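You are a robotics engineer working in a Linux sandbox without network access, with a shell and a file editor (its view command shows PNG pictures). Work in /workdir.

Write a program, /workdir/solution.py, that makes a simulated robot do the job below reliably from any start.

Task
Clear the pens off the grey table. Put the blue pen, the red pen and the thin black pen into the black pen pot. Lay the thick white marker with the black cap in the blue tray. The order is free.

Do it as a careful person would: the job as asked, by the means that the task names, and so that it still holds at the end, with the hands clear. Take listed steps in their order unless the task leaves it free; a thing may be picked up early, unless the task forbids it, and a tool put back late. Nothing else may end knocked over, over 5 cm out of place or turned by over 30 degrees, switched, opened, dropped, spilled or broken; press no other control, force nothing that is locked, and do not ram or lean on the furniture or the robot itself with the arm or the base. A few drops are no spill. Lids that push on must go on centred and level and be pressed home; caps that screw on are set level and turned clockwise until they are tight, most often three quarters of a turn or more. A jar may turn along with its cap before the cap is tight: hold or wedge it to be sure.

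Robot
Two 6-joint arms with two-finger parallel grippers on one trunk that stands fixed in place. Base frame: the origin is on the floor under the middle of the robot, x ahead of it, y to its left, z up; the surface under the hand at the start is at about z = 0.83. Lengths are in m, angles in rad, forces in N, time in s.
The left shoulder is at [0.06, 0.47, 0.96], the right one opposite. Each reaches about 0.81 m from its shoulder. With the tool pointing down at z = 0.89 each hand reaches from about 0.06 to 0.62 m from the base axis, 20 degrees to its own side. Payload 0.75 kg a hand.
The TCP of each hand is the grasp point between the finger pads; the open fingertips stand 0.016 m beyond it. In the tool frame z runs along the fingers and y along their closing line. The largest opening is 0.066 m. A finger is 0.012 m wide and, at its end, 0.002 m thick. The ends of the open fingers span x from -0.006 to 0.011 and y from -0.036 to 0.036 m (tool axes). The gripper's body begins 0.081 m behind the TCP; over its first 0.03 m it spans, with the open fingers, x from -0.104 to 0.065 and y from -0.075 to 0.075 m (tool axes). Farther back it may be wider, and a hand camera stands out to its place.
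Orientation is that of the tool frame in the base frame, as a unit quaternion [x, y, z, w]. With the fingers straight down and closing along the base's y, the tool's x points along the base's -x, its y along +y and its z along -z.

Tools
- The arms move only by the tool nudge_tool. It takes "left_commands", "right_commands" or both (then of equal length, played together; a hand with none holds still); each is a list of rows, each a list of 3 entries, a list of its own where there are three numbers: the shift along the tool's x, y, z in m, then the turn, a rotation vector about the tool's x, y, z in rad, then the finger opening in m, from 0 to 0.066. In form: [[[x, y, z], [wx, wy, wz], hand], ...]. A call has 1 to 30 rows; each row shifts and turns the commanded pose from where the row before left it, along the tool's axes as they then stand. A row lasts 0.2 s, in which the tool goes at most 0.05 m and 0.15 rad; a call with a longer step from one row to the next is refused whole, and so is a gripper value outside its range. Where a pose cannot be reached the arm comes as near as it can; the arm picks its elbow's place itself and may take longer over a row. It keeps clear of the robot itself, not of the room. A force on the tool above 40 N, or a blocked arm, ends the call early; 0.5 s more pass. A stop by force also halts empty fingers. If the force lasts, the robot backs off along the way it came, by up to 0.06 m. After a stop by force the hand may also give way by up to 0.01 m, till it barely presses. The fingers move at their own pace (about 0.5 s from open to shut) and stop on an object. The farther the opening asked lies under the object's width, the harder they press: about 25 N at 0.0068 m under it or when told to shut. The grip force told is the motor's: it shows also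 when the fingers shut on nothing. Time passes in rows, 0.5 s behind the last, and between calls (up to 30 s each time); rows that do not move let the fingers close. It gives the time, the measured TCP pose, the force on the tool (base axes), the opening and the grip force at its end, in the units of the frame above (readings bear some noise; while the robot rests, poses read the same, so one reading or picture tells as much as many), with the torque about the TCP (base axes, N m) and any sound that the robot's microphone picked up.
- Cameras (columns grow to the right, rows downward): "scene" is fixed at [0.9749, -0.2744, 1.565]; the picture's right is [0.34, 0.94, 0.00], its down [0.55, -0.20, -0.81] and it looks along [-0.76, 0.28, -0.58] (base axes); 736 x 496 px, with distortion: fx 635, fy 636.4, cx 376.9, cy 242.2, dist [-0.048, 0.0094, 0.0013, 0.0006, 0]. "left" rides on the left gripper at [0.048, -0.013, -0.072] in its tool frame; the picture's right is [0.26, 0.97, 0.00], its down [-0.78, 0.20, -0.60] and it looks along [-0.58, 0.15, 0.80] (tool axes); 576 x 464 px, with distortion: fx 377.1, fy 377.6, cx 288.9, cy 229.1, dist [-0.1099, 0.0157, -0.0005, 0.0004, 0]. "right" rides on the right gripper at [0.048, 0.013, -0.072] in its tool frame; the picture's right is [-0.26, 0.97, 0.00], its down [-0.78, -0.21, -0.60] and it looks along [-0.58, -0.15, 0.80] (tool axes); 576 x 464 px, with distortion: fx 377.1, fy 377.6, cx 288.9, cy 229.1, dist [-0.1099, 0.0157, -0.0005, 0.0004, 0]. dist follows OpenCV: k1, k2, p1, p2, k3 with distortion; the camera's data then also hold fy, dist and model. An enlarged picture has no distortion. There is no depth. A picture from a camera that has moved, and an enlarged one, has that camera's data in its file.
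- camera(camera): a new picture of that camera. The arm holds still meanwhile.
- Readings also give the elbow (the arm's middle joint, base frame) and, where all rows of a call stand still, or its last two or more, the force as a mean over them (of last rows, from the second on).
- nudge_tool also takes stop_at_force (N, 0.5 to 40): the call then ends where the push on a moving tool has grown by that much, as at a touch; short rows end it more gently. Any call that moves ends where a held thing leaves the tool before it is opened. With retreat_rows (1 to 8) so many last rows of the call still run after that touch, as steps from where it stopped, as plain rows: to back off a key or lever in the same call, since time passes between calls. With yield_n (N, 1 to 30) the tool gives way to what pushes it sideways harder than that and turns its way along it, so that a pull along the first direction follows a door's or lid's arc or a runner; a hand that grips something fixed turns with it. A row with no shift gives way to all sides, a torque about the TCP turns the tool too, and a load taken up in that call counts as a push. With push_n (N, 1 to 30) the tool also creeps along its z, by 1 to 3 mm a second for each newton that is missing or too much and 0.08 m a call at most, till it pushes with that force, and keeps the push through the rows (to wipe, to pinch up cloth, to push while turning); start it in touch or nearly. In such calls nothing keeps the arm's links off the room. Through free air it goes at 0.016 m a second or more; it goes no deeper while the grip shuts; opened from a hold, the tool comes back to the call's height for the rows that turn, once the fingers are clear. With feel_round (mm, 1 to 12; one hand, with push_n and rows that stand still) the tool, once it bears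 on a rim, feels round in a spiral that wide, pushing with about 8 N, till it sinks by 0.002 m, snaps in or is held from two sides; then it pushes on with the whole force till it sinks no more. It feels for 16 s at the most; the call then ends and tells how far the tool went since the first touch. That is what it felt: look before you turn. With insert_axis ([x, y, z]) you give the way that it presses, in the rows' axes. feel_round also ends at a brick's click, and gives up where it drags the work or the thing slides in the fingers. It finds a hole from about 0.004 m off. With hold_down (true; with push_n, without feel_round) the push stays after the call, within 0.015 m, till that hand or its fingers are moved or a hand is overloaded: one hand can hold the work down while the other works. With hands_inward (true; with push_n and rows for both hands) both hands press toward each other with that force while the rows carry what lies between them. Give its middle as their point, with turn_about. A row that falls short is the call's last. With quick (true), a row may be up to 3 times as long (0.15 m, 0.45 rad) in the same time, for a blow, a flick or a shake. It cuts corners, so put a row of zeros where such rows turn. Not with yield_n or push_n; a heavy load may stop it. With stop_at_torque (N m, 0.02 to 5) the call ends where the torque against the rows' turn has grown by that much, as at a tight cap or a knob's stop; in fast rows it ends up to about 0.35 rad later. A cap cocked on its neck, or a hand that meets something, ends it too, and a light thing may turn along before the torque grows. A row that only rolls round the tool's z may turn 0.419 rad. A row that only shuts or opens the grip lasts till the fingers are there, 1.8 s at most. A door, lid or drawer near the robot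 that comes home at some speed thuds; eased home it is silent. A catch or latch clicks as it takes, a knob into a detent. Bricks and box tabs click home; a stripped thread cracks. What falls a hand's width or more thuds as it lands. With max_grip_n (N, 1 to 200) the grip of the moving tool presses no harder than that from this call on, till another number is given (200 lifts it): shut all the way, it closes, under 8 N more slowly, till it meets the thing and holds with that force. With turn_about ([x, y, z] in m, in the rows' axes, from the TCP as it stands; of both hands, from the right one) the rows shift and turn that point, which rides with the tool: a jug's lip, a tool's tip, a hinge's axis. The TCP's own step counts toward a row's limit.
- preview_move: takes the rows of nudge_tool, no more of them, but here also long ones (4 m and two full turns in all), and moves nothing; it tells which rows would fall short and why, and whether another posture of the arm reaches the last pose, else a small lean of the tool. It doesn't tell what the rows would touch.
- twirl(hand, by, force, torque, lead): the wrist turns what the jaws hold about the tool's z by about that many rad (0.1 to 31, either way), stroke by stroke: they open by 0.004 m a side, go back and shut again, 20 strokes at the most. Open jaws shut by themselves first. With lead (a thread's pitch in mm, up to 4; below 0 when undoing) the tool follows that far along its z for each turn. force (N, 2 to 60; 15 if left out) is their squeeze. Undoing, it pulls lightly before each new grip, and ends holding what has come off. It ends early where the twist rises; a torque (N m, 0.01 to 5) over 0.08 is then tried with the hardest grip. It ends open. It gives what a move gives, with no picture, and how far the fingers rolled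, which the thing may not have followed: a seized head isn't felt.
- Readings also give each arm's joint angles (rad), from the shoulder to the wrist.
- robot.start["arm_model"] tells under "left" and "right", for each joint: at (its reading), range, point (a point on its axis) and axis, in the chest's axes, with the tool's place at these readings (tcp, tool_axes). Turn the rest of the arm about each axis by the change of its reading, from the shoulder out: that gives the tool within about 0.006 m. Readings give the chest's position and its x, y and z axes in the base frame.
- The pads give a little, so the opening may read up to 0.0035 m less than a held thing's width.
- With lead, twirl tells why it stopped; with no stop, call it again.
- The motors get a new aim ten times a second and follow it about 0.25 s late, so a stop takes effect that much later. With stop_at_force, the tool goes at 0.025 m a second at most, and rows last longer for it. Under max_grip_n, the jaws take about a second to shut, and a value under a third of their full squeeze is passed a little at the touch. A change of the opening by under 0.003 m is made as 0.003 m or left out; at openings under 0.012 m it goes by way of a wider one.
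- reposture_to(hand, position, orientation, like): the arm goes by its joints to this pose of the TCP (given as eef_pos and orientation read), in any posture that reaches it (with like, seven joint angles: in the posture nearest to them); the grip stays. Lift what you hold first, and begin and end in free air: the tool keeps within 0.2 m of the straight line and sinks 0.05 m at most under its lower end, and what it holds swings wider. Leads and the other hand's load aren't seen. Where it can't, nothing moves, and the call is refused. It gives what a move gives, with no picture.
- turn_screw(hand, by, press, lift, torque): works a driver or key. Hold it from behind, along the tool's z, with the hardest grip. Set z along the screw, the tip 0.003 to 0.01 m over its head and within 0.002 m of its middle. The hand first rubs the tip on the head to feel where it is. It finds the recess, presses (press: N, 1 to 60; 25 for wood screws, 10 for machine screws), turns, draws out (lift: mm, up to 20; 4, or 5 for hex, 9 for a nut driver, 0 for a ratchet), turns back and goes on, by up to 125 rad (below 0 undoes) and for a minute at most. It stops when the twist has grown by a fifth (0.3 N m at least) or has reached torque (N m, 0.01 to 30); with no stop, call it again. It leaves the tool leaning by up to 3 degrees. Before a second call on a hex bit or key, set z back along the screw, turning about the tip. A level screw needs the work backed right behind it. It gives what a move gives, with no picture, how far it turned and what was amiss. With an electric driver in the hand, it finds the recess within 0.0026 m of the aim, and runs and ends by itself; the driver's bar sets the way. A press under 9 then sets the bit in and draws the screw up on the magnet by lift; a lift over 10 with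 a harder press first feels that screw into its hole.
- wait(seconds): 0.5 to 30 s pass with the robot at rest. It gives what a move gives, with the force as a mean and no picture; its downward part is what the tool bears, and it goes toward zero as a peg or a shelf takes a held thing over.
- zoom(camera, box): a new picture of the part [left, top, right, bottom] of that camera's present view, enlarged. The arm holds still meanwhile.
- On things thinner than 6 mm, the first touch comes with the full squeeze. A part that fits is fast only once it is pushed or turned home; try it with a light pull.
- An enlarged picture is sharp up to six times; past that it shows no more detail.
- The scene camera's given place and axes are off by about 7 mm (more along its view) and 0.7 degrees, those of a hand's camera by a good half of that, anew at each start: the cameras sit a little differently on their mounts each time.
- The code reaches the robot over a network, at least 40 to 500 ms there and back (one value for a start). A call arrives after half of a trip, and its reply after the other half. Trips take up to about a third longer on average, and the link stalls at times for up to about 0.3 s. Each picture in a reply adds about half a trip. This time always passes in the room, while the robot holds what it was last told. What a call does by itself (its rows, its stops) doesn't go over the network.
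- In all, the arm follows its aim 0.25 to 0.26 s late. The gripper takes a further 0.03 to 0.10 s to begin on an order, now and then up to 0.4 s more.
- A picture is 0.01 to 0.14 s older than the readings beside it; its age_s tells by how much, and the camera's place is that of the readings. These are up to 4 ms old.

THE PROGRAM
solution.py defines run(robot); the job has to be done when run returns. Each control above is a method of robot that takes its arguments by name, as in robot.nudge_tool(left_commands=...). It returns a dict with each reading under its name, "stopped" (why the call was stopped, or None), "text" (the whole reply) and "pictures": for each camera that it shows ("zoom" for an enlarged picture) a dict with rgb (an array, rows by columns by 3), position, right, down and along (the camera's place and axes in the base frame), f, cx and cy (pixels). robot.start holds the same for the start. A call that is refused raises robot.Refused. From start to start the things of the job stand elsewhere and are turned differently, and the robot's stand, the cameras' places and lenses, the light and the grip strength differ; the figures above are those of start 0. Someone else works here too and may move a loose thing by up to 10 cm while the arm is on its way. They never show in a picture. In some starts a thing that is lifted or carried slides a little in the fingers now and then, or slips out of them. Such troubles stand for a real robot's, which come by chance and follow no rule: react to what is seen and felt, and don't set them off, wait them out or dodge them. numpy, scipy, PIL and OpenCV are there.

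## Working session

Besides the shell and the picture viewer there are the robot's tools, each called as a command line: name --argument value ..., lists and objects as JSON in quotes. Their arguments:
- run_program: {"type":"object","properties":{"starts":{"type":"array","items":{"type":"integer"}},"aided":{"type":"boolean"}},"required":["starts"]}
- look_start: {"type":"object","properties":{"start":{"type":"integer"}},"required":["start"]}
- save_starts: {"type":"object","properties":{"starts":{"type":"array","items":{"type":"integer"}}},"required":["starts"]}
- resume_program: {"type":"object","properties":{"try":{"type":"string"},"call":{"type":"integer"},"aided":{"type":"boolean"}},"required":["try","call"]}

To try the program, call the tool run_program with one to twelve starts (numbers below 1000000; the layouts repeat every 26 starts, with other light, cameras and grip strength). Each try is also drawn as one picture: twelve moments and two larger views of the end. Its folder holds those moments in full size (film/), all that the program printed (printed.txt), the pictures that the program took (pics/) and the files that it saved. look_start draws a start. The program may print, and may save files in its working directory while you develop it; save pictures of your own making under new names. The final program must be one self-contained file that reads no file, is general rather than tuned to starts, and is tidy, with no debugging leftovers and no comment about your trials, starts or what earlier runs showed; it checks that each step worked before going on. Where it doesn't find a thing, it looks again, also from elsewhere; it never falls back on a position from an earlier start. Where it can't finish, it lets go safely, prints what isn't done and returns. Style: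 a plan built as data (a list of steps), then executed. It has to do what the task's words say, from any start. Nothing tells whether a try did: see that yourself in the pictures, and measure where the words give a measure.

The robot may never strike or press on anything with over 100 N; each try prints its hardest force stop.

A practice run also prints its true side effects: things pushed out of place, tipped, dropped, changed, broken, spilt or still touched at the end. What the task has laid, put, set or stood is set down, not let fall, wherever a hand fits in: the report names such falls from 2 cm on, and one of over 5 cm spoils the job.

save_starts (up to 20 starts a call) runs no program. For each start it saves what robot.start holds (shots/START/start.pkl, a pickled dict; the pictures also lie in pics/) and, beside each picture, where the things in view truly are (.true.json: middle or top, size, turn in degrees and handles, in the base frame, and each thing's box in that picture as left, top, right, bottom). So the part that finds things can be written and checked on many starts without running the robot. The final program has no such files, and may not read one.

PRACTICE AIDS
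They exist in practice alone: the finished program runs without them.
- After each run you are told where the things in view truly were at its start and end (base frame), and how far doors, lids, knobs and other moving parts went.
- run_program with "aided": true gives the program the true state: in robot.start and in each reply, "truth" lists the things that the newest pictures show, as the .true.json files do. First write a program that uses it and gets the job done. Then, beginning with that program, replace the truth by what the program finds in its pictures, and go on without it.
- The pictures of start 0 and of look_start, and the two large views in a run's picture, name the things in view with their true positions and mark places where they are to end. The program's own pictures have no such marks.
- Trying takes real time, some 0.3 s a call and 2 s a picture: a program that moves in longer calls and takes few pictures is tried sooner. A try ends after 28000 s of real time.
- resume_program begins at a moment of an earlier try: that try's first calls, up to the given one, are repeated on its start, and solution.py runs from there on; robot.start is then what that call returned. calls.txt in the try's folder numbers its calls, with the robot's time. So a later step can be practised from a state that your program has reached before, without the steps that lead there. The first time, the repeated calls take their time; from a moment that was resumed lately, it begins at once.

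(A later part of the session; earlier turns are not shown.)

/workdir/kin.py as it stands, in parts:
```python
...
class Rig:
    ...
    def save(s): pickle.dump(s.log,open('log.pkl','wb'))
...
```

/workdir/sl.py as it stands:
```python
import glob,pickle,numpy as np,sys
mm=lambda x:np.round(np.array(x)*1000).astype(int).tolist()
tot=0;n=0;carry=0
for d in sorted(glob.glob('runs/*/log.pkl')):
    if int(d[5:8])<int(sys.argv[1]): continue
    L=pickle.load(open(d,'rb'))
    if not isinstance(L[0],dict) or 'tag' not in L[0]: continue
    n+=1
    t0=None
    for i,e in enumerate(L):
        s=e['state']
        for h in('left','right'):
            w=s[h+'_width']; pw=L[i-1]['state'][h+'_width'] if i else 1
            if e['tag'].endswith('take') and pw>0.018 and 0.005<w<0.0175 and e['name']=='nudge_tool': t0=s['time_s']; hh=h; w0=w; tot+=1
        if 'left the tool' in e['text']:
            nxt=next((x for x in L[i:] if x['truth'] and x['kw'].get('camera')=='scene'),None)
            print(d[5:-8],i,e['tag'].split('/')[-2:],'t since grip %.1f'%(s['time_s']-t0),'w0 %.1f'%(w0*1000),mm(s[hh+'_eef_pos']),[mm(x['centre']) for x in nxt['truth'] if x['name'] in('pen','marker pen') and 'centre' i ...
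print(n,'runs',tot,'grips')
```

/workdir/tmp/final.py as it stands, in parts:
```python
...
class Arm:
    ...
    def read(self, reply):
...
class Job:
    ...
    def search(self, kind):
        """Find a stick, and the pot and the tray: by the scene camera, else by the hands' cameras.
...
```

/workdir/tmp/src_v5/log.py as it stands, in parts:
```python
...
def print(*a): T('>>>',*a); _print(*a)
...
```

View /workdir/tmp/s.png

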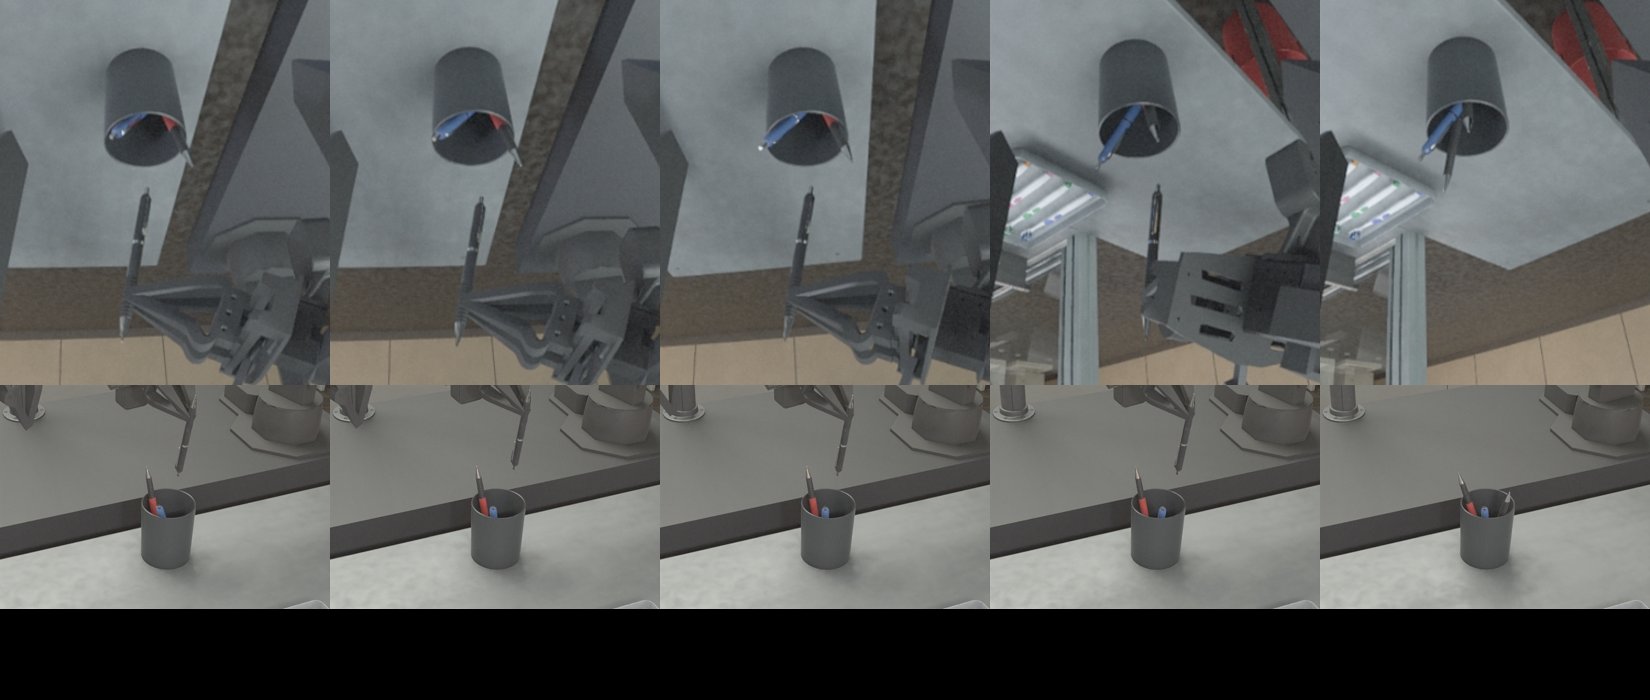

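run_program --starts '[2012,2013,2014,2015,2016,2017,2018,2019,2020,2021,2022,2023]'

```text
start 2012: the program ran to its end; ended at 295 s after 239 calls; force stops 0; side effects: none; picture: runs/028_start2012/film.png
truly, at the start (base frame, m): pen middle [0.311, 0.128, 0.835], turned -148.0 degrees; pen pot middle [0.339, 0.002, 0.878], turned -64.0 degrees; pen middle [0.428, 0.252, 0.835], turned 70.0 degrees; pen middle [0.461, -0.005, 0.835], turned 74.0 degrees; marker pen middle [0.387, -0.222, 0.839], turned 130.0 degrees; blue tray top [0.345, -0.433, 0.832], turned 158.0 degrees; blue tray middle [0.345, -0.433, 0.841], turned 158.0 degrees; blank pink-grip toothbrush middle [0.622, 0.071, 0.843], turned 0.0 degrees; blank toothbrush middle [0.622, 0.147, 0.843], turned -1.0 degrees; blank green-grip toothbrush middle [0.627, 0.109, 0.843], turned 0.0 degrees; blank orange-grip toothbrush middle [0.625, 0.033, 0.843], turned -1.0 degrees; grey tray middle [0.625, 0.09, 0.841], turned -90.0 degrees
truly, at the end (base frame, m): pen middle [0.344, -0.015, 0.894], turned 171.0 degrees; pen pot middle [0.338, 0.002, 0.878], turned -64.0 degrees; pen middle [0.343, -0.001, 0.894], turned -20.0 degrees; pen middle [0.353, 0.013, 0.9], turned 56.0 degrees; marker pen middle [0.348, -0.43, 0.843], turned 65.0 degrees; blue tray top [0.345, -0.433, 0.832], turned 158.0 degrees; blue tray middle [0.345, -0.433, 0.841], turned 158.0 degrees; sponge middle [0.57, -0.54, 0.846]; hex key middle [0.575, -0.63, 0.832], turned -10.0 degrees; belt switch middle [0.59, -0.735, 0.9], turned to 0.0 degrees (shut 0.0, open 60.0)
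truly, parts that move: belt switch turns from 0 (shut) to 60 (open) degrees: 0 at the start, 0 to 0 on the way, 0 at the end
Done: the three pens stand in the pot and the marker lies in the tray.

start 2013: the program ran to its end; ended at 394 s after 243 calls; force stops 0; side effects: none; picture: runs/028_start2013/film.png
truly, at the start (base frame, m): pen middle [0.272, 0.262, 0.835], turned 93.0 degrees; pen pot middle [0.315, 0.003, 0.878], turned 150.0 degrees; pen middle [0.377, 0.175, 0.835], turned -95.0 degrees; pen middle [0.507, -0.09, 0.835], turned -93.0 degrees; marker pen middle [0.298, -0.131, 0.839], turned 143.0 degrees; blue tray top [0.338, -0.345, 0.832], turned 169.0 degrees; blue tray middle [0.338, -0.345, 0.841], turned 169.0 degrees; blank pink-grip toothbrush middle [0.622, 0.071, 0.843], turned 0.0 degrees; blank toothbrush middle [0.622, 0.147, 0.843], turned -1.0 degrees; blank green-grip toothbrush middle [0.627, 0.109, 0.843], turned 0.0 degrees
truly, at the end (base frame, m): pen middle [0.321, -0.004, 0.893], turned -28.0 degrees; pen pot middle [0.315, 0.001, 0.878], turned 150.0 degrees; pen middle [0.315, -0.016, 0.895], turned 154.0 degrees; pen middle [0.336, 0.007, 0.9], turned 19.0 degrees; marker pen middle [0.34, -0.352, 0.843], turned 78.0 degrees; blue tray top [0.336, -0.346, 0.832], turned 169.0 degrees; blue tray middle [0.336, -0.346, 0.841], turned 169.0 degrees; sponge middle [0.57, -0.54, 0.846]; hex key middle [0.575, -0.63, 0.832], turned -10.0 degrees; belt switch middle [0.59, -0.735, 0.9], turned to 0.0 degrees (shut 0.0, open 60.0)
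truly, parts that move: belt switch turns from 0 (shut) to 60 (open) degrees: 0 at the start, 0 to 0 on the way, 0 at the end; belt speed dial turns from 0 (shut) to 120 (open) degrees: 0 at the start, 0 to 0 on the way, 0 at the end
Could not lay the marker in the blue tray this time: the marker is no longer in front of the fingers.
Done: the three pens stand in the pot and the marker lies in the tray.

start 2014: the program ran to its end; ended at 414 s after 293 calls; force stops 0; side effects: none; picture: runs/028_start2014/film.png
truly, at the start (base frame, m): pen middle [0.349, 0.223, 0.835], turned 77.0 degrees; pen pot middle [0.305, 0.078, 0.878], turned -121.0 degrees; pen middle [0.413, 0.186, 0.835], turned 83.0 degrees; pen middle [0.306, -0.206, 0.835], turned -1.0 degrees; marker pen middle [0.312, -0.099, 0.839], turned 61.0 degrees; blue tray top [0.347, -0.341, 0.832], turned -72.0 degrees; blue tray middle [0.347, -0.341, 0.841], turned -72.0 degrees
truly, at the end (base frame, m): pen middle [0.323, 0.083, 0.899], turned 7.0 degrees; pen pot middle [0.303, 0.077, 0.878], turned -120.0 degrees; pen middle [0.311, 0.068, 0.893], turned -2.0 degrees; pen middle [0.288, 0.078, 0.894], turned 61.0 degrees; marker pen middle [0.342, -0.339, 0.843], turned 16.0 degrees; blue tray top [0.347, -0.341, 0.832], turned -72.0 degrees; blue tray middle [0.347, -0.341, 0.841], turned -72.0 degrees; sponge middle [0.57, -0.54, 0.846]; hex key middle [0.575, -0.63, 0.832], turned -10.0 degrees; belt switch middle [0.59, -0.735, 0.9], turned to 0.0 degrees (shut 0.0, open 60.0)
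truly, parts that move: belt switch turns from 0 (shut) to 60 (open) degrees: 0 at the start, 0 to 0 on the way, 0 at the end
Could not put the blue pen into the pen pot this time: the left arm was halted: stopped in row 1 (left hand): the held thing left the tool; the commanded pose is now the measured one.
Could not put the blue pen into the pen pot this time: the left arm was halted: stopped in row 4 (left hand): the held thing left the tool; the commanded pose is now the measured one.
Could not put the blue pen into the pen pot this time: the left arm was halted: stopped in row 1 (left hand): the held thing left the tool; the commanded pose is now the measured one.
Done: the three pens stand in the pot and the marker lies in the tray.

start 2015: the program ran to its end; ended at 311 s after 233 calls; force stops 0; side effects: none; picture: runs/028_start2015/film.png
truly, at the start (base frame, m): pen middle [0.327, 0.347, 0.835], turned -146.0 degrees; pen pot middle [0.263, 0.005, 0.878], turned 13.0 degrees; pen middle [0.289, 0.202, 0.835], turned -82.0 degrees; pen middle [0.365, -0.197, 0.835], turned -61.0 degrees; marker pen middle [0.237, -0.131, 0.839], turned -131.0 degrees; blue tray top [0.288, -0.406, 0.832], turned 88.0 degrees; sponge middle [0.52, -0.49, 0.846]; blue tray middle [0.288, -0.406, 0.841], turned 88.0 degrees; hex key middle [0.525, -0.58, 0.832], turned -10.0 degrees; blank pink-grip toothbrush middle [0.572, 0.121, 0.843], turned 0.0 degrees; blank orange-grip toothbrush middle [0.575, 0.083, 0.843], turned -1.0 degrees; blank green-grip toothbrush middle [0.577, 0.159, 0.843], turned 0.0 degrees; grey tray middle [0.575, 0.14, 0.841], turned -90.0 degrees; blank toothbrush middle [0.572, 0.197, 0.843], turned -1.0 degrees
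truly, at the end (base frame, m): pen middle [0.257, -0.019, 0.902], turned -101.0 degrees; pen pot middle [0.264, 0.005, 0.878], turned 13.0 degrees; pen middle [0.283, -0.011, 0.902], turned 162.0 degrees; pen middle [0.272, 0.013, 0.893], turned 8.0 degrees; marker pen middle [0.291, -0.406, 0.843], turned 176.0 degrees; blue tray top [0.288, -0.406, 0.832], turned 88.0 degrees; blue tray middle [0.288, -0.406, 0.841], turned 88.0 degrees; sponge middle [0.52, -0.49, 0.846]; hex key middle [0.525, -0.58, 0.832], turned -10.0 degrees
truly, parts that move: belt switch turns from 0 (shut) to 60 (open) degrees: 0 at the start, 0 to 0 on the way, 0 at the end; belt speed dial turns from 0 (shut) to 120 (open) degrees: 0 at the start, 0 to 0 on the way, 0 at the end
Could not lay the marker in the blue tray this time: the marker is no longer in front of the fingers.
Done: the three pens stand in the pot and the marker lies in the tray.

start 2016: the program ran to its end; ended at 314 s after 225 calls; force stops 0; side effects: none; picture: runs/028_start2016/film.png
truly, at the start (base frame, m): pen middle [0.466, 0.249, 0.835], turned -91.0 degrees; pen pot middle [0.293, 0.062, 0.878], turned -180.0 degrees; pen middle [0.374, 0.208, 0.835], turned 88.0 degrees; pen middle [0.44, -0.154, 0.835], turned 139.0 degrees; marker pen middle [0.304, -0.077, 0.839], turned -88.0 degrees; blue tray top [0.36, -0.435, 0.832], turned 41.0 degrees; blue tray middle [0.36, -0.435, 0.841], turned 41.0 degrees; blank pink-grip toothbrush middle [0.622, 0.071, 0.843], turned 0.0 degrees
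truly, at the end (base frame, m): pen middle [0.286, 0.052, 0.893], turned 7.0 degrees; pen pot middle [0.292, 0.062, 0.878], turned -180.0 degrees; pen middle [0.297, 0.071, 0.894], turned 16.0 degrees; pen middle [0.308, 0.062, 0.896], turned -8.0 degrees; marker pen middle [0.361, -0.434, 0.843], turned -50.0 degrees; blue tray top [0.36, -0.435, 0.832], turned 41.0 degrees; blue tray middle [0.36, -0.435, 0.841], turned 41.0 degrees; sponge middle [0.57, -0.54, 0.846]; hex key middle [0.575, -0.63, 0.832], turned -10.0 degrees; belt switch middle [0.59, -0.735, 0.9], turned to 0.0 degrees (shut 0.0, open 60.0)
truly, parts that move: belt switch turns from 0 (shut) to 60 (open) degrees: 0 at the start, 0 to 0 on the way, 0 at the end
Done: the three pens stand in the pot and the marker lies in the tray.

start 2017: the program ran to its end; ended at 293 s after 221 calls; force stops 0; side effects: none; picture: runs/028_start2017/film.png
truly, at the start (base frame, m): pen middle [0.223, 0.085, 0.835], turned 107.0 degrees; pen pot middle [0.353, -0.168, 0.878], turned -169.0 degrees; pen middle [0.386, 0.238, 0.835], turned -87.0 degrees; pen middle [0.243, -0.117, 0.835], turned 88.0 degrees; marker pen middle [0.28, -0.21, 0.839], turned -90.0 degrees; blue tray top [0.459, -0.361, 0.832], turned -53.0 degrees; blank pink-grip toothbrush middle [0.572, 0.021, 0.843], turned 0.0 degrees; blank green-grip toothbrush middle [0.577, 0.059, 0.843], turned 0.0 degrees; blank toothbrush middle [0.572, 0.097, 0.843], turned -1.0 degrees; blank orange-grip toothbrush middle [0.575, -0.017, 0.843], turned -1.0 degrees; grey tray middle [0.575, 0.04, 0.841], turned -90.0 degrees; blue tray middle [0.459, -0.361, 0.841], turned -53.0 degrees
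truly, at the end (base frame, m): pen middle [0.356, -0.162, 0.893], turned -161.0 degrees; pen pot middle [0.352, -0.17, 0.878], turned -173.0 degrees; pen middle [0.343, -0.17, 0.893], turned -38.0 degrees; pen middle [0.354, -0.152, 0.894], turned -160.0 degrees; marker pen middle [0.467, -0.366, 0.843], turned -140.0 degrees; blue tray top [0.459, -0.361, 0.832], turned -53.0 degrees; blue tray middle [0.459, -0.361, 0.841], turned -53.0 degrees; sponge middle [0.52, -0.59, 0.846]; hex key middle [0.525, -0.68, 0.832], turned -10.0 degrees; belt switch middle [0.54, -0.785, 0.9], turned to 0.0 degrees (shut 0.0, open 60.0)
truly, parts that move: belt switch turns from 0 (shut) to 60 (open) degrees: 0 at the start, 0 to 0 on the way, 0 at the end
Done: the three pens stand in the pot and the marker lies in the tray.

start 2018: the program ran to its end; ended at 343 s after 226 calls; force stops 0; side effects: none; picture: runs/028_start2018/film.png
truly, at the start (base frame, m): pen middle [0.318, 0.312, 0.835], turned -27.0 degrees; pen pot middle [0.316, 0.064, 0.878], turned -70.0 degrees; pen middle [0.415, 0.261, 0.835], turned -91.0 degrees; pen middle [0.435, -0.149, 0.835], turned -173.0 degrees; marker pen middle [0.374, -0.066, 0.839], turned -134.0 degrees; blue tray top [0.463, -0.316, 0.832], turned 88.0 degrees; blue tray middle [0.463, -0.316, 0.841], turned 88.0 degrees
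truly, at the end (base frame, m): pen middle [0.32, 0.07, 0.893], turned -156.0 degrees; pen pot middle [0.315, 0.064, 0.878], turned -70.0 degrees; pen middle [0.326, 0.059, 0.892], turned -157.0 degrees; pen middle [0.318, 0.08, 0.894], turned 23.0 degrees; marker pen middle [0.454, -0.303, 0.843], turned 178.0 degrees; blue tray top [0.463, -0.316, 0.832], turned 88.0 degrees; blue tray middle [0.463, -0.316, 0.841], turned 88.0 degrees; sponge middle [0.57, -0.54, 0.846]; hex key middle [0.575, -0.63, 0.832], turned -10.0 degrees; belt switch middle [0.59, -0.735, 0.9], turned to 0.0 degrees (shut 0.0, open 60.0)
truly, parts that move: belt switch turns from 0 (shut) to 60 (open) degrees: 0 at the start, 0 to 0 on the way, 0 at the end
Done: the three pens stand in the pot and the marker lies in the tray.

start 2019: the program ran to its end; ended at 336 s after 229 calls; force stops 0; side effects: none; picture: runs/028_start2019/film.png
truly, at the start (base frame, m): pen middle [0.26, 0.139, 0.835], turned 119.0 degrees; pen pot middle [0.406, 0.029, 0.878], turned -171.0 degrees; pen middle [0.431, 0.266, 0.835], turned -162.0 degrees; pen middle [0.233, -0.155, 0.835], turned -93.0 degrees; marker pen middle [0.369, -0.172, 0.839], turned -80.0 degrees; blue tray top [0.341, -0.398, 0.832], turned 6.0 degrees; blue tray middle [0.341, -0.398, 0.841], turned 6.0 degrees; blank pink-grip toothbrush middle [0.572, 0.071, 0.843], turned 0.0 degrees; blank orange-grip toothbrush middle [0.575, 0.033, 0.843], turned -1.0 degrees; blank green-grip toothbrush middle [0.577, 0.109, 0.843], turned 0.0 degrees; blank toothbrush middle [0.572, 0.147, 0.843], turned -1.0 degrees; grey tray middle [0.575, 0.09, 0.841], turned -90.0 degrees
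truly, at the end (base frame, m): pen middle [0.43, 0.022, 0.902], turned -30.0 degrees; pen pot middle [0.405, 0.029, 0.878], turned -171.0 degrees; pen middle [0.407, 0.017, 0.893], turned -39.0 degrees; pen middle [0.411, 0.028, 0.893], turned 140.0 degrees; marker pen middle [0.346, -0.406, 0.843], turned 94.0 degrees; blue tray top [0.339, -0.398, 0.832], turned 6.0 degrees; blue tray middle [0.339, -0.398, 0.841], turned 6.0 degrees; sponge middle [0.52, -0.54, 0.846]; hex key middle [0.525, -0.63, 0.832], turned -10.0 degrees; belt switch middle [0.54, -0.735, 0.9], turned to 0.0 degrees (shut 0.0, open 60.0)
truly, parts that move: belt switch turns from 0 (shut) to 60 (open) degrees: 0 at the start, 0 to 0 on the way, 0 at the end
Done: the three pens stand in the pot and the marker lies in the tray.

start 2020: the program ran to its end; ended at 308 s after 229 calls; force stops 0; side effects: none; picture: runs/028_start2020/film.png
truly, at the start (base frame, m): pen middle [0.447, 0.344, 0.835], turned 150.0 degrees; pen pot middle [0.444, 0.047, 0.878], turned 29.0 degrees; pen middle [0.516, 0.247, 0.835], turned 5.0 degrees; pen middle [0.445, -0.112, 0.835], turned -82.0 degrees; marker pen middle [0.38, -0.096, 0.839], turned 87.0 degrees; blue tray top [0.488, -0.311, 0.832], turned -103.0 degrees; blue tray middle [0.488, -0.311, 0.841], turned -103.0 degrees
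truly, at the end (base frame, m): pen middle [0.457, 0.044, 0.894], turned -2.0 degrees; pen pot middle [0.449, 0.034, 0.878], turned 21.0 degrees; pen middle [0.456, 0.029, 0.893], turned 101.0 degrees; pen middle [0.441, 0.023, 0.894], turned -177.0 degrees; marker pen middle [0.499, -0.319, 0.843], turned -15.0 degrees; blue tray top [0.488, -0.312, 0.832], turned -103.0 degrees; blue tray middle [0.488, -0.312, 0.841], turned -103.0 degrees
Done: the three pens stand in the pot and the marker lies in the tray.

start 2021: the program ran to its end; ended at 338 s after 260 calls; force stops 0; side effects: none; picture: runs/028_start2021/film.png
truly, at the start (base frame, m): pen middle [0.303, 0.203, 0.835], turned -85.0 degrees; pen pot middle [0.303, 0.003, 0.878], turned 178.0 degrees; pen middle [0.415, 0.161, 0.835], turned -69.0 degrees; pen middle [0.501, -0.194, 0.835], turned 138.0 degrees; marker pen middle [0.422, -0.054, 0.839], turned -88.0 degrees; blue tray top [0.363, -0.402, 0.832], turned 52.0 degrees; blue tray middle [0.363, -0.402, 0.841], turned 52.0 degrees; blank pink-grip toothbrush middle [0.622, 0.071, 0.843], turned 0.0 degrees; blank orange-grip toothbrush middle [0.625, 0.033, 0.843], turned -1.0 degrees; blank green-grip toothbrush middle [0.627, 0.109, 0.843], turned 0.0 degrees; grey tray middle [0.625, 0.09, 0.841], turned -90.0 degrees; blank toothbrush middle [0.622, 0.147, 0.843], turned -1.0 degrees
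truly, at the end (base frame, m): pen middle [0.314, -0.007, 0.893], turned -155.0 degrees; pen pot middle [0.301, 0.002, 0.878], turned 178.0 degrees; pen middle [0.304, 0.002, 0.895], turned -166.0 degrees; pen middle [0.307, 0.01, 0.893], turned 11.0 degrees; marker pen middle [0.358, -0.402, 0.843], turned -41.0 degrees; blue tray top [0.363, -0.402, 0.832], turned 52.0 degrees; blue tray middle [0.363, -0.402, 0.841], turned 52.0 degrees; sponge middle [0.57, -0.54, 0.846]; hex key middle [0.575, -0.63, 0.832], turned -10.0 degrees; belt switch middle [0.59, -0.735, 0.9], turned to 0.0 degrees (shut 0.0, open 60.0)
truly, parts that move: belt switch turns from 0 (shut) to 60 (open) degrees: 0 at the start, 0 to 0 on the way, 0 at the end
Could not put the black pen into the pen pot this time: the left arm was halted: stopped in row 4 (left hand): the held thing left the tool; the commanded pose is now the measured one.
Done: the three pens stand in the pot and the marker lies in the tray.

start 2022: the program ran to its end; ended at 469 s after 273 calls; force stops 0; side effects: none; picture: runs/028_start2022/film.png
truly, at the start (base frame, m): pen middle [0.343, 0.372, 0.835], turned 50.0 degrees; pen pot middle [0.492, 0.065, 0.878], turned -146.0 degrees; pen middle [0.486, 0.319, 0.835], turned -86.0 degrees; pen middle [0.503, -0.082, 0.835], turned 177.0 degrees; marker pen middle [0.299, -0.043, 0.839], turned 168.0 degrees; blue tray top [0.393, -0.319, 0.832], turned 80.0 degrees; blue tray middle [0.393, -0.319, 0.841], turned 80.0 degrees; blank orange-grip toothbrush middle [0.625, 0.183, 0.843], turned -1.0 degrees; blank pink-grip toothbrush middle [0.622, 0.221, 0.843], turned 0.0 degrees; grey tray middle [0.625, 0.24, 0.841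], turned -90.0 degrees; blank green-grip toothbrush middle [0.627, 0.259, 0.843], turned 0.0 degrees; blank toothbrush middle [0.622, 0.297, 0.843], turned -1.0 degrees
truly, at the end (base frame, m): pen middle [0.517, 0.059, 0.901], turned 123.0 degrees; pen pot middle [0.5, 0.074, 0.878], turned -145.0 degrees; pen middle [0.506, 0.07, 0.893], turned 172.0 degrees; pen middle [0.488, 0.072, 0.893], turned -128.0 degrees; marker pen middle [0.384, -0.313, 0.843], turned 171.0 degrees; blue tray top [0.394, -0.319, 0.832], turned 80.0 degrees; blue tray middle [0.394, -0.319, 0.841], turned 80.0 degrees; belt switch middle [0.59, -0.585, 0.9], turned to 0.0 degrees (shut 0.0, open 60.0); belt speed dial middle [0.59, -0.65, 0.9], turned to 0.0 degrees (shut 0.0, open 120.0); sponge middle [0.57, -0.39, 0.846]; hex key middle [0.575, -0.48, 0.832], turned -10.0 degrees; lamp switch middle [0.59, -0.715, 0.9], turned to 60.0 degrees (shut 0.0, open 60.0)
truly, parts that move: belt switch turns from 0 (shut) to 60 (open) degrees: 0 at the start, 0 to 0 on the way, 0 at the end; belt speed dial turns from 0 (shut) to 120 (open) degrees: 0 at the start, 0 to 0 on the way, 0 at the end; lamp switch turns from 0 (shut) to 60 (open) degrees: 60 at the start, 60 to 60 on the way, 60 at the end
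Could not put the black pen into the pen pot this time: the black pen is not where it was seen.
Beginning again with the blue pen: the pen doesn't go into the pot.
Could not put the black pen into the pen pot this time: the black pen is not between the fingers.
Done: the three pens stand in the pot and the marker lies in the tray.

start 2023: the program ran to its end; ended at 369 s after 262 calls; force stops 0; side effects: none; picture: runs/028_start2023/film.png
truly, at the start (base frame, m): pen middle [0.251, 0.324, 0.835], turned -174.0 degrees; pen pot middle [0.447, -0.024, 0.878], turned -162.0 degrees; pen middle [0.38, 0.246, 0.835], turned 63.0 degrees; pen middle [0.331, 0.027, 0.835], turned 61.0 degrees; marker pen middle [0.319, -0.127, 0.839], turned 88.0 degrees; blue tray top [0.412, -0.301, 0.832], turned 88.0 degrees; sponge middle [0.52, -0.49, 0.846]; blue tray middle [0.412, -0.301, 0.841], turned 88.0 degrees; hex key middle [0.525, -0.58, 0.832], turned -10.0 degrees; belt switch middle [0.54, -0.685, 0.9], turned to 0.0 degrees (shut 0.0, open 60.0); belt speed dial middle [0.54, -0.75, 0.9], turned to 0.0 degrees (shut 0.0, open 120.0); blank pink-grip toothbrush middle [0.572, 0.121, 0.843], turned 0.0 degrees; blank orange-grip toothbrush middle [0.575, 0.083, 0.843], turned -1.0 degrees; blank green-grip toothbrush middle [0.577, 0.159, 0.843], turned 0.0 degrees; grey tray middle [0.575, 0.14, 0.841], turned -90.0 degrees; blank toothbrush middle [0.572, 0.197, 0.843], turned -1.0 degrees
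truly, at the end (base frame, m): pen middle [0.459, -0.019, 0.897], turned 18.0 degrees; pen pot middle [0.447, -0.024, 0.878], turned -162.0 degrees; pen middle [0.438, -0.027, 0.893], turned -21.0 degrees; pen middle [0.449, -0.011, 0.893], turned -153.0 degrees; marker pen middle [0.409, -0.303, 0.844], turned 0.0 degrees; blue tray top [0.412, -0.301, 0.832], turned 88.0 degrees; sponge middle [0.52, -0.49, 0.846]; blue tray middle [0.412, -0.301, 0.841], turned 88.0 degrees; belt switch middle [0.54, -0.685, 0.9], turned to 0.0 degrees (shut 0.0, open 60.0); hex key middle [0.525, -0.58, 0.832], turned -10.0 degrees
truly, parts that move: belt switch turns from 0 (shut) to 60 (open) degrees: 0 at the start, 0 to 0 on the way, 0 at the end; belt speed dial turns from 0 (shut) to 120 (open) degrees: 0 at the start, 0 to 0 on the way, 0 at the end; lamp switch turns from 0 (shut) to 60 (open) degrees: 60 at the start, 60 to 60 on the way, 60 at the end
Could not lay the marker in the blue tray this time: the marker is no longer in front of the fingers.
Could not put the black pen into the pen pot this time: the left arm was halted: stopped in row 13 (left hand): the held thing left the tool; the commanded pose is now the measured one.
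Done: the three pens stand in the pot and the marker lies in the tray.
```

```bash
cd /workdir; ls runs/028_start2020/pics | grep png | tr '\n' ' '; echo; ls runs/028_start2014/pics | grep png | tr '\n' ' '; python3 - <<'EOF'
from PIL import Image
import glob
d='runs/028_start2020/pics/'
Z=sorted(glob.glob(d+'*_zoom.png'))
W=Image.new('RGB',(6*260,2*260))
from PIL import ImageDraw
for i,z in enumerate(Z[:12]):
    B=Image.open(z).point(lambda v:min(255,int(255*(v/255)**.6))); B.thumbnail((260,260)); ImageDraw.Draw(B).text((3,3),z[-12:-9],fill='yellow'); W.paste(B,(i%6*260,i//6*260))
W.save('tmp/s.png')
EOF
```

```text
000_left.png 000_right.png 000_scene.png 004_scene.png 005_scene.png 008_right.png 012_right.png 029_right.png 035_scene.png 036_right.png 038_scene.png 054_scene.png 055_scene.png 056_scene.png 059_right.png 063_right.png 074_right.png 082_left.png 083_zoom.png 086_left.png 087_zoom.png 115_left.png 116_zoom.png 124_left.png 125_zoom.png 126_left.png 129_scene.png 130_scene.png 132_left.png 136_left.png 148_left.png 156_right.png 157_zoom.png 159_right.png 160_zoom.png 185_right.png 186_zoom.png 193_right.png 194_zoom.png 195_right.png 198_scene.png 199_scene.png 201_left.png 204_left.png 215_left.png 222_right.png 223_zoom.png 225_right.png 226_zoom.png 250_right.png 251_zoom.png 257_right.png 258_zoom.png 259_right.png 262_scene.png 
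000_left.png 000_right.png 000_scene.png 004_scene.png 005_scene.png 008_right.png 012_right.png 034_right.png 039_scene.png 040_right.png 042_scene.png 057_scene.png 058_scene.png 059_scene.png 062_left.png 066_left.png 076_left.png 085_scene.png 086_scene.png 087_scene.png 090_left.png 094_left.png 106_left.png 113_right.png 114_zoom.png 117_right.png 118_zoom.png 136_right.png 138_zoom.png 144_right.png 145_zoom.png 146_right.png 149_scene.png 150_scene.png 152_right.png 156_right.png 168_right.png 176_left.png 177_zoom.png 179_left.png 180_zoom.png 206_left.png 207_zoom.png 214_left.png 215_zoom.png 216_left.png 218_scene.png 219_scene.png 220_scene.png 222_left.png 225_left.png 235_left.png 241_scene.png 242_scene.png 243_scene.png 245_left.png 248_left.png 259_left.png 266_scene.png 267_scene.png 268_scene.png 269_scene.png 271_left.png 274_left.png 284_left.png 290_right.png 291_zoom.png 293_right.png 294_zoom.png 316_right.png 317_zoom.png 323_right.png 324_zoom.png 325_right.png 327_scene.png 
```

View /workdir/tmp/s.png

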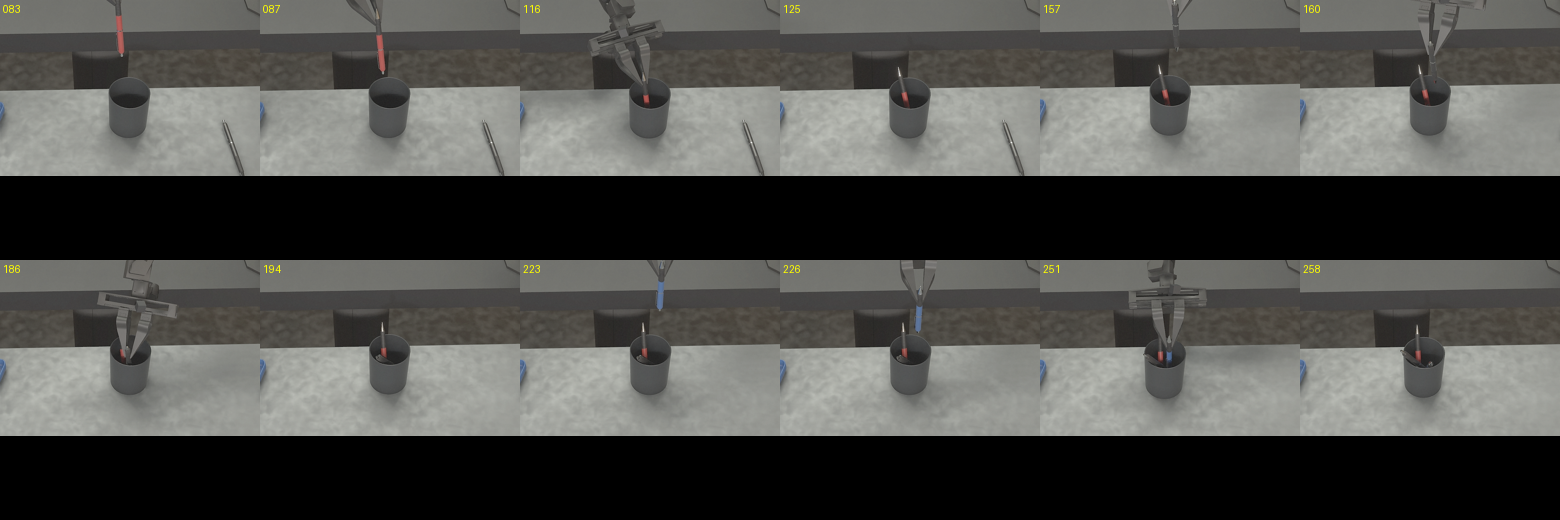

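```bash
cd /workdir && python3 - <<'EOF'
from PIL import Image, ImageDraw
d='runs/028_start2014/pics/'
n=['076_left','235_left','259_left','284_left','059_scene','085_scene','241_scene','266_scene']
W=Image.new('RGB',(4*400,322+270))
for i,z in enumerate(n):
    B=Image.open(d+z+'.png').point(lambda v:min(255,int(255*(v/255)**.7))); B.thumbnail((400,400)); ImageDraw.Draw(B).text((3,3),z,fill='yellow'); W.paste(B,(i%4*400,i//4*322))
W.save('tmp/s.png')
EOF
sed -n '64,76p;200,212p;222,234p' runs/028_start2014/calls.txt | tr '\n' '|'
```

```text
64 89.7 s camera|65 91.0 s nudge_tool|66 92.4 s nudge_tool|67 94.2 s nudge_tool|68 95.3 s nudge_tool|69 96.5 s nudge_tool|70 100.6 s nudge_tool|71 100.7 s camera|72 101.2 s camera|73 101.4 s camera|74 109.6 s nudge_tool|75 109.8 s camera|76 115.3 s nudge_tool|200 283.8 s nudge_tool|201 284.6 s nudge_tool|202 285.4 s nudge_tool|203 286.3 s nudge_tool|204 287.1 s nudge_tool|205 287.3 s camera|206 288.8 s nudge_tool|207 290.9 s nudge_tool|208 291.9 s nudge_tool|209 293.2 s nudge_tool|210 297.4 s nudge_tool|211 297.6 s camera|212 302.3 s camera|222 318.3 s nudge_tool|223 319.1 s nudge_tool|224 319.9 s nudge_tool|225 320.8 s nudge_tool|226 321.6 s nudge_tool|227 322.4 s nudge_tool|228 322.6 s camera|229 324.0 s nudge_tool|230 325.4 s nudge_tool|231 327.6 s nudge_tool|232 329.0 s nudge_tool|233 330.3 s nudge_tool|234 334.4 s nudge_tool|
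```

View /workdir/tmp/s.png

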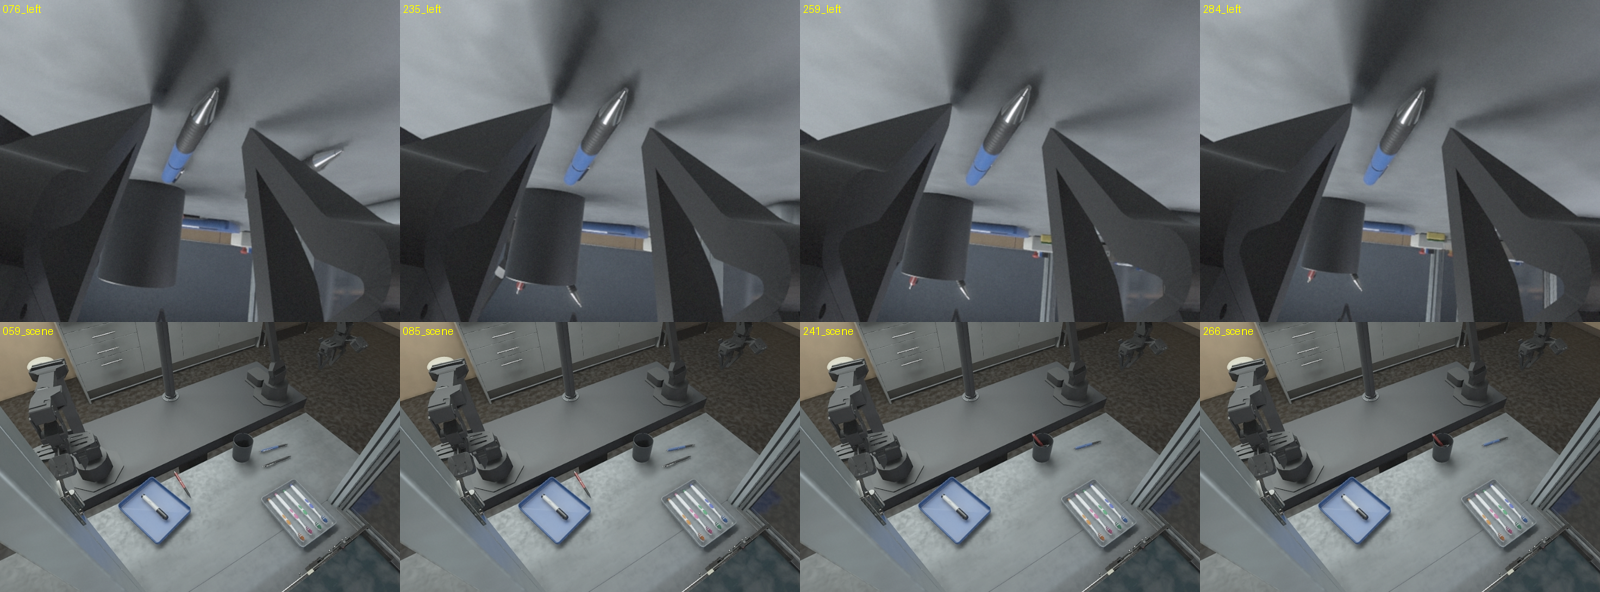

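```bash
cd /workdir && python3 - <<'EOF'
import glob,re,collections
per=collections.Counter(); kinds=collections.Counter(); worst=collections.Counter(); n=0
for f in sorted(glob.glob('runs/*/printed.txt')):
    r=int(f[5:8])
    if r<18 or r==26: continue
    n+=1; L=open(f).read().split('\n')
    s=[l for l in L if l.startswith('Could not') and ('left the tool' in l or 'not between' in l)]
    per[len(s)]+=1
    for l in s: kinds[re.search(r'marker|red|blue pen|black|clear',l)[0]]+=1
    c=collections.Counter(re.search(r'marker|red pen|blue pen|black pen|clear|look',l)[0] for l in L if l.startswith('Could not'))
    worst[max(c.values(),default=0)]+=1
print(n,'tries; slips per try',sorted(per.items()),kinds,'most failed attempts on one thing',sorted(worst.items()))
EOF
python3 sl.py 18 | cut -c1-120 | tail -45
```

```text
108 tries; slips per try [(0, 77), (1, 19), (2, 11), (3, 1)] Counter({'black': 18, 'red': 12, 'blue pen': 10, 'marker': 3, 'clear': 1}) most failed attempts on one thing [(0, 47), (1, 47), (2, 8), (3, 2), (6, 4)]
019_start104 103 ['recover', 'travel'] t since grip 79.3 w0 8.8 [249, 281, 948] [[128, 155, 838], [420, 293, 835], [394,
019_start105 32 ['pot_pen', 'take'] t since grip 2.1 w0 8.1 [342, -3, 912] [[347, 418, 835], [421, 293, 835], [362, -30,
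019_start105 112 ['stand_in_pot', 'travel'] t since grip 3.8 w0 10.8 [348, 314, 973] [[355, 369, 836], [267, 142, 893], 
019_start109 229 ['lower_pen', 'ease_off'] t since grip 43.3 w0 10.4 [445, 110, 965] [[440, 129, 895], [458, 119, 901], 
019_start114 30 ['lay_in_tray', 'travel'] t since grip 3.9 w0 15.5 [385, -353, 983] [[311, 128, 835], [428, 252, 835], [
019_start114 116 ['stand_in_pot', 'travel'] t since grip 5.2 w0 10.9 [215, -16, 1115] [[323, -97, 4], [428, 252, 835], [
020_start114 69 ['stand_in_pot', 'travel'] t since grip 5.3 w0 8.2 [424, 31, 1040] [[311, 128, 835], [428, 252, 835], [4
020_start117 155 ['stand_in_pot', 'travel'] t since grip 4.6 w0 8.0 [358, -122, 1077] [[284, -1, 901], [268, -9, 893], [
021_start119 179 ['pot_pen', 'take'] t since grip 2.0 w0 11.2 [387, 299, 928] [[356, -157, 892], [383, 259, 835], [362, 
021_start119 210 ['pot_pen', 'take'] t since grip 2.1 w0 7.7 [387, 199, 920] [[356, -157, 892], [389, 239, 836], [362, -
021_start120 88 ['pot_pen', 'take'] t since grip 1.9 w0 8.4 [374, -167, 919] [[318, 312, 835], [321, 69, 892], [417, -15
021_start121 69 ['pot_pen', 'take'] t since grip 2.1 w0 8.7 [281, 94, 912] [[262, 129, 836], [431, 266, 835], [233, -155
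021_start127 177 ['pot_pen', 'take'] t since grip 1.9 w0 11.0 [340, -117, 911] [[335, 107, 892], [338, 89, 894], [400, -
021_start128 244 ['stand_in_pot', 'travel'] t since grip 5.9 w0 7.6 [336, 154, 1082] [[417, 33, 901], [387, 103, 836], [
022_start133 225 ['lay_in_tray', 'travel'] t since grip 4.1 w0 15.5 [342, -236, 969] [[431, -48, 892], [439, -66, 893], 
022_start133 250 ['lay_marker', 'take'] t since grip 1.9 w0 16.7 [330, -221, 941] [[431, -48, 892], [439, -66, 893], [45
022_start134 59 ['pot_pen', 'take'] t since grip 1.9 w0 10.2 [430, -195, 922] [[381, 214, 835], [377, 42, 835], [427, -1
023_start142 66 ['pot_pen', 'take'] t since grip 2.2 w0 7.7 [351, 290, 923] [[344, 233, 835], [413, 186, 835], [306, -20
023_start142 147 ['pot_pen', 'take'] t since grip 2.2 w0 8.3 [241, -216, 926] [[344, 233, 835], [313, 79, 893], [295, -2
023_start153 60 ['pot_pen', 'take'] t since grip 2.2 w0 8.4 [375, 350, 928] [[332, 317, 835], [376, 314, 836], [418, -10
023_start153 200 ['pot_pen', 'take'] t since grip 2.1 w0 8.4 [362, 372, 928] [[332, 97, 893], [365, 324, 836], [335, 105
024_start147 156 ['pot_pen', 'take'] t since grip 2.0 w0 8.4 [239, -101, 915] [[425, 31, 894], [412, 21, 893], [238, -13
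025_start147 72 ['stand_in_pot', 'travel'] t since grip 4.7 w0 11.0 [332, 84, 1014] [[337, 62, 835], [431, 266, 835], [2
025_start147 94 ['pot_pen', 'take'] t since grip 2.0 w0 8.1 [371, 241, 920] [[337, 62, 835], [415, 263, 835], [233, -155
025_start165 181 ['pot_pen', 'take'] t since grip 2.0 w0 11.0 [369, -104, 908] [[405, 120, 892], [403, 107, 893], [385, 
87 runs 386 grips
```

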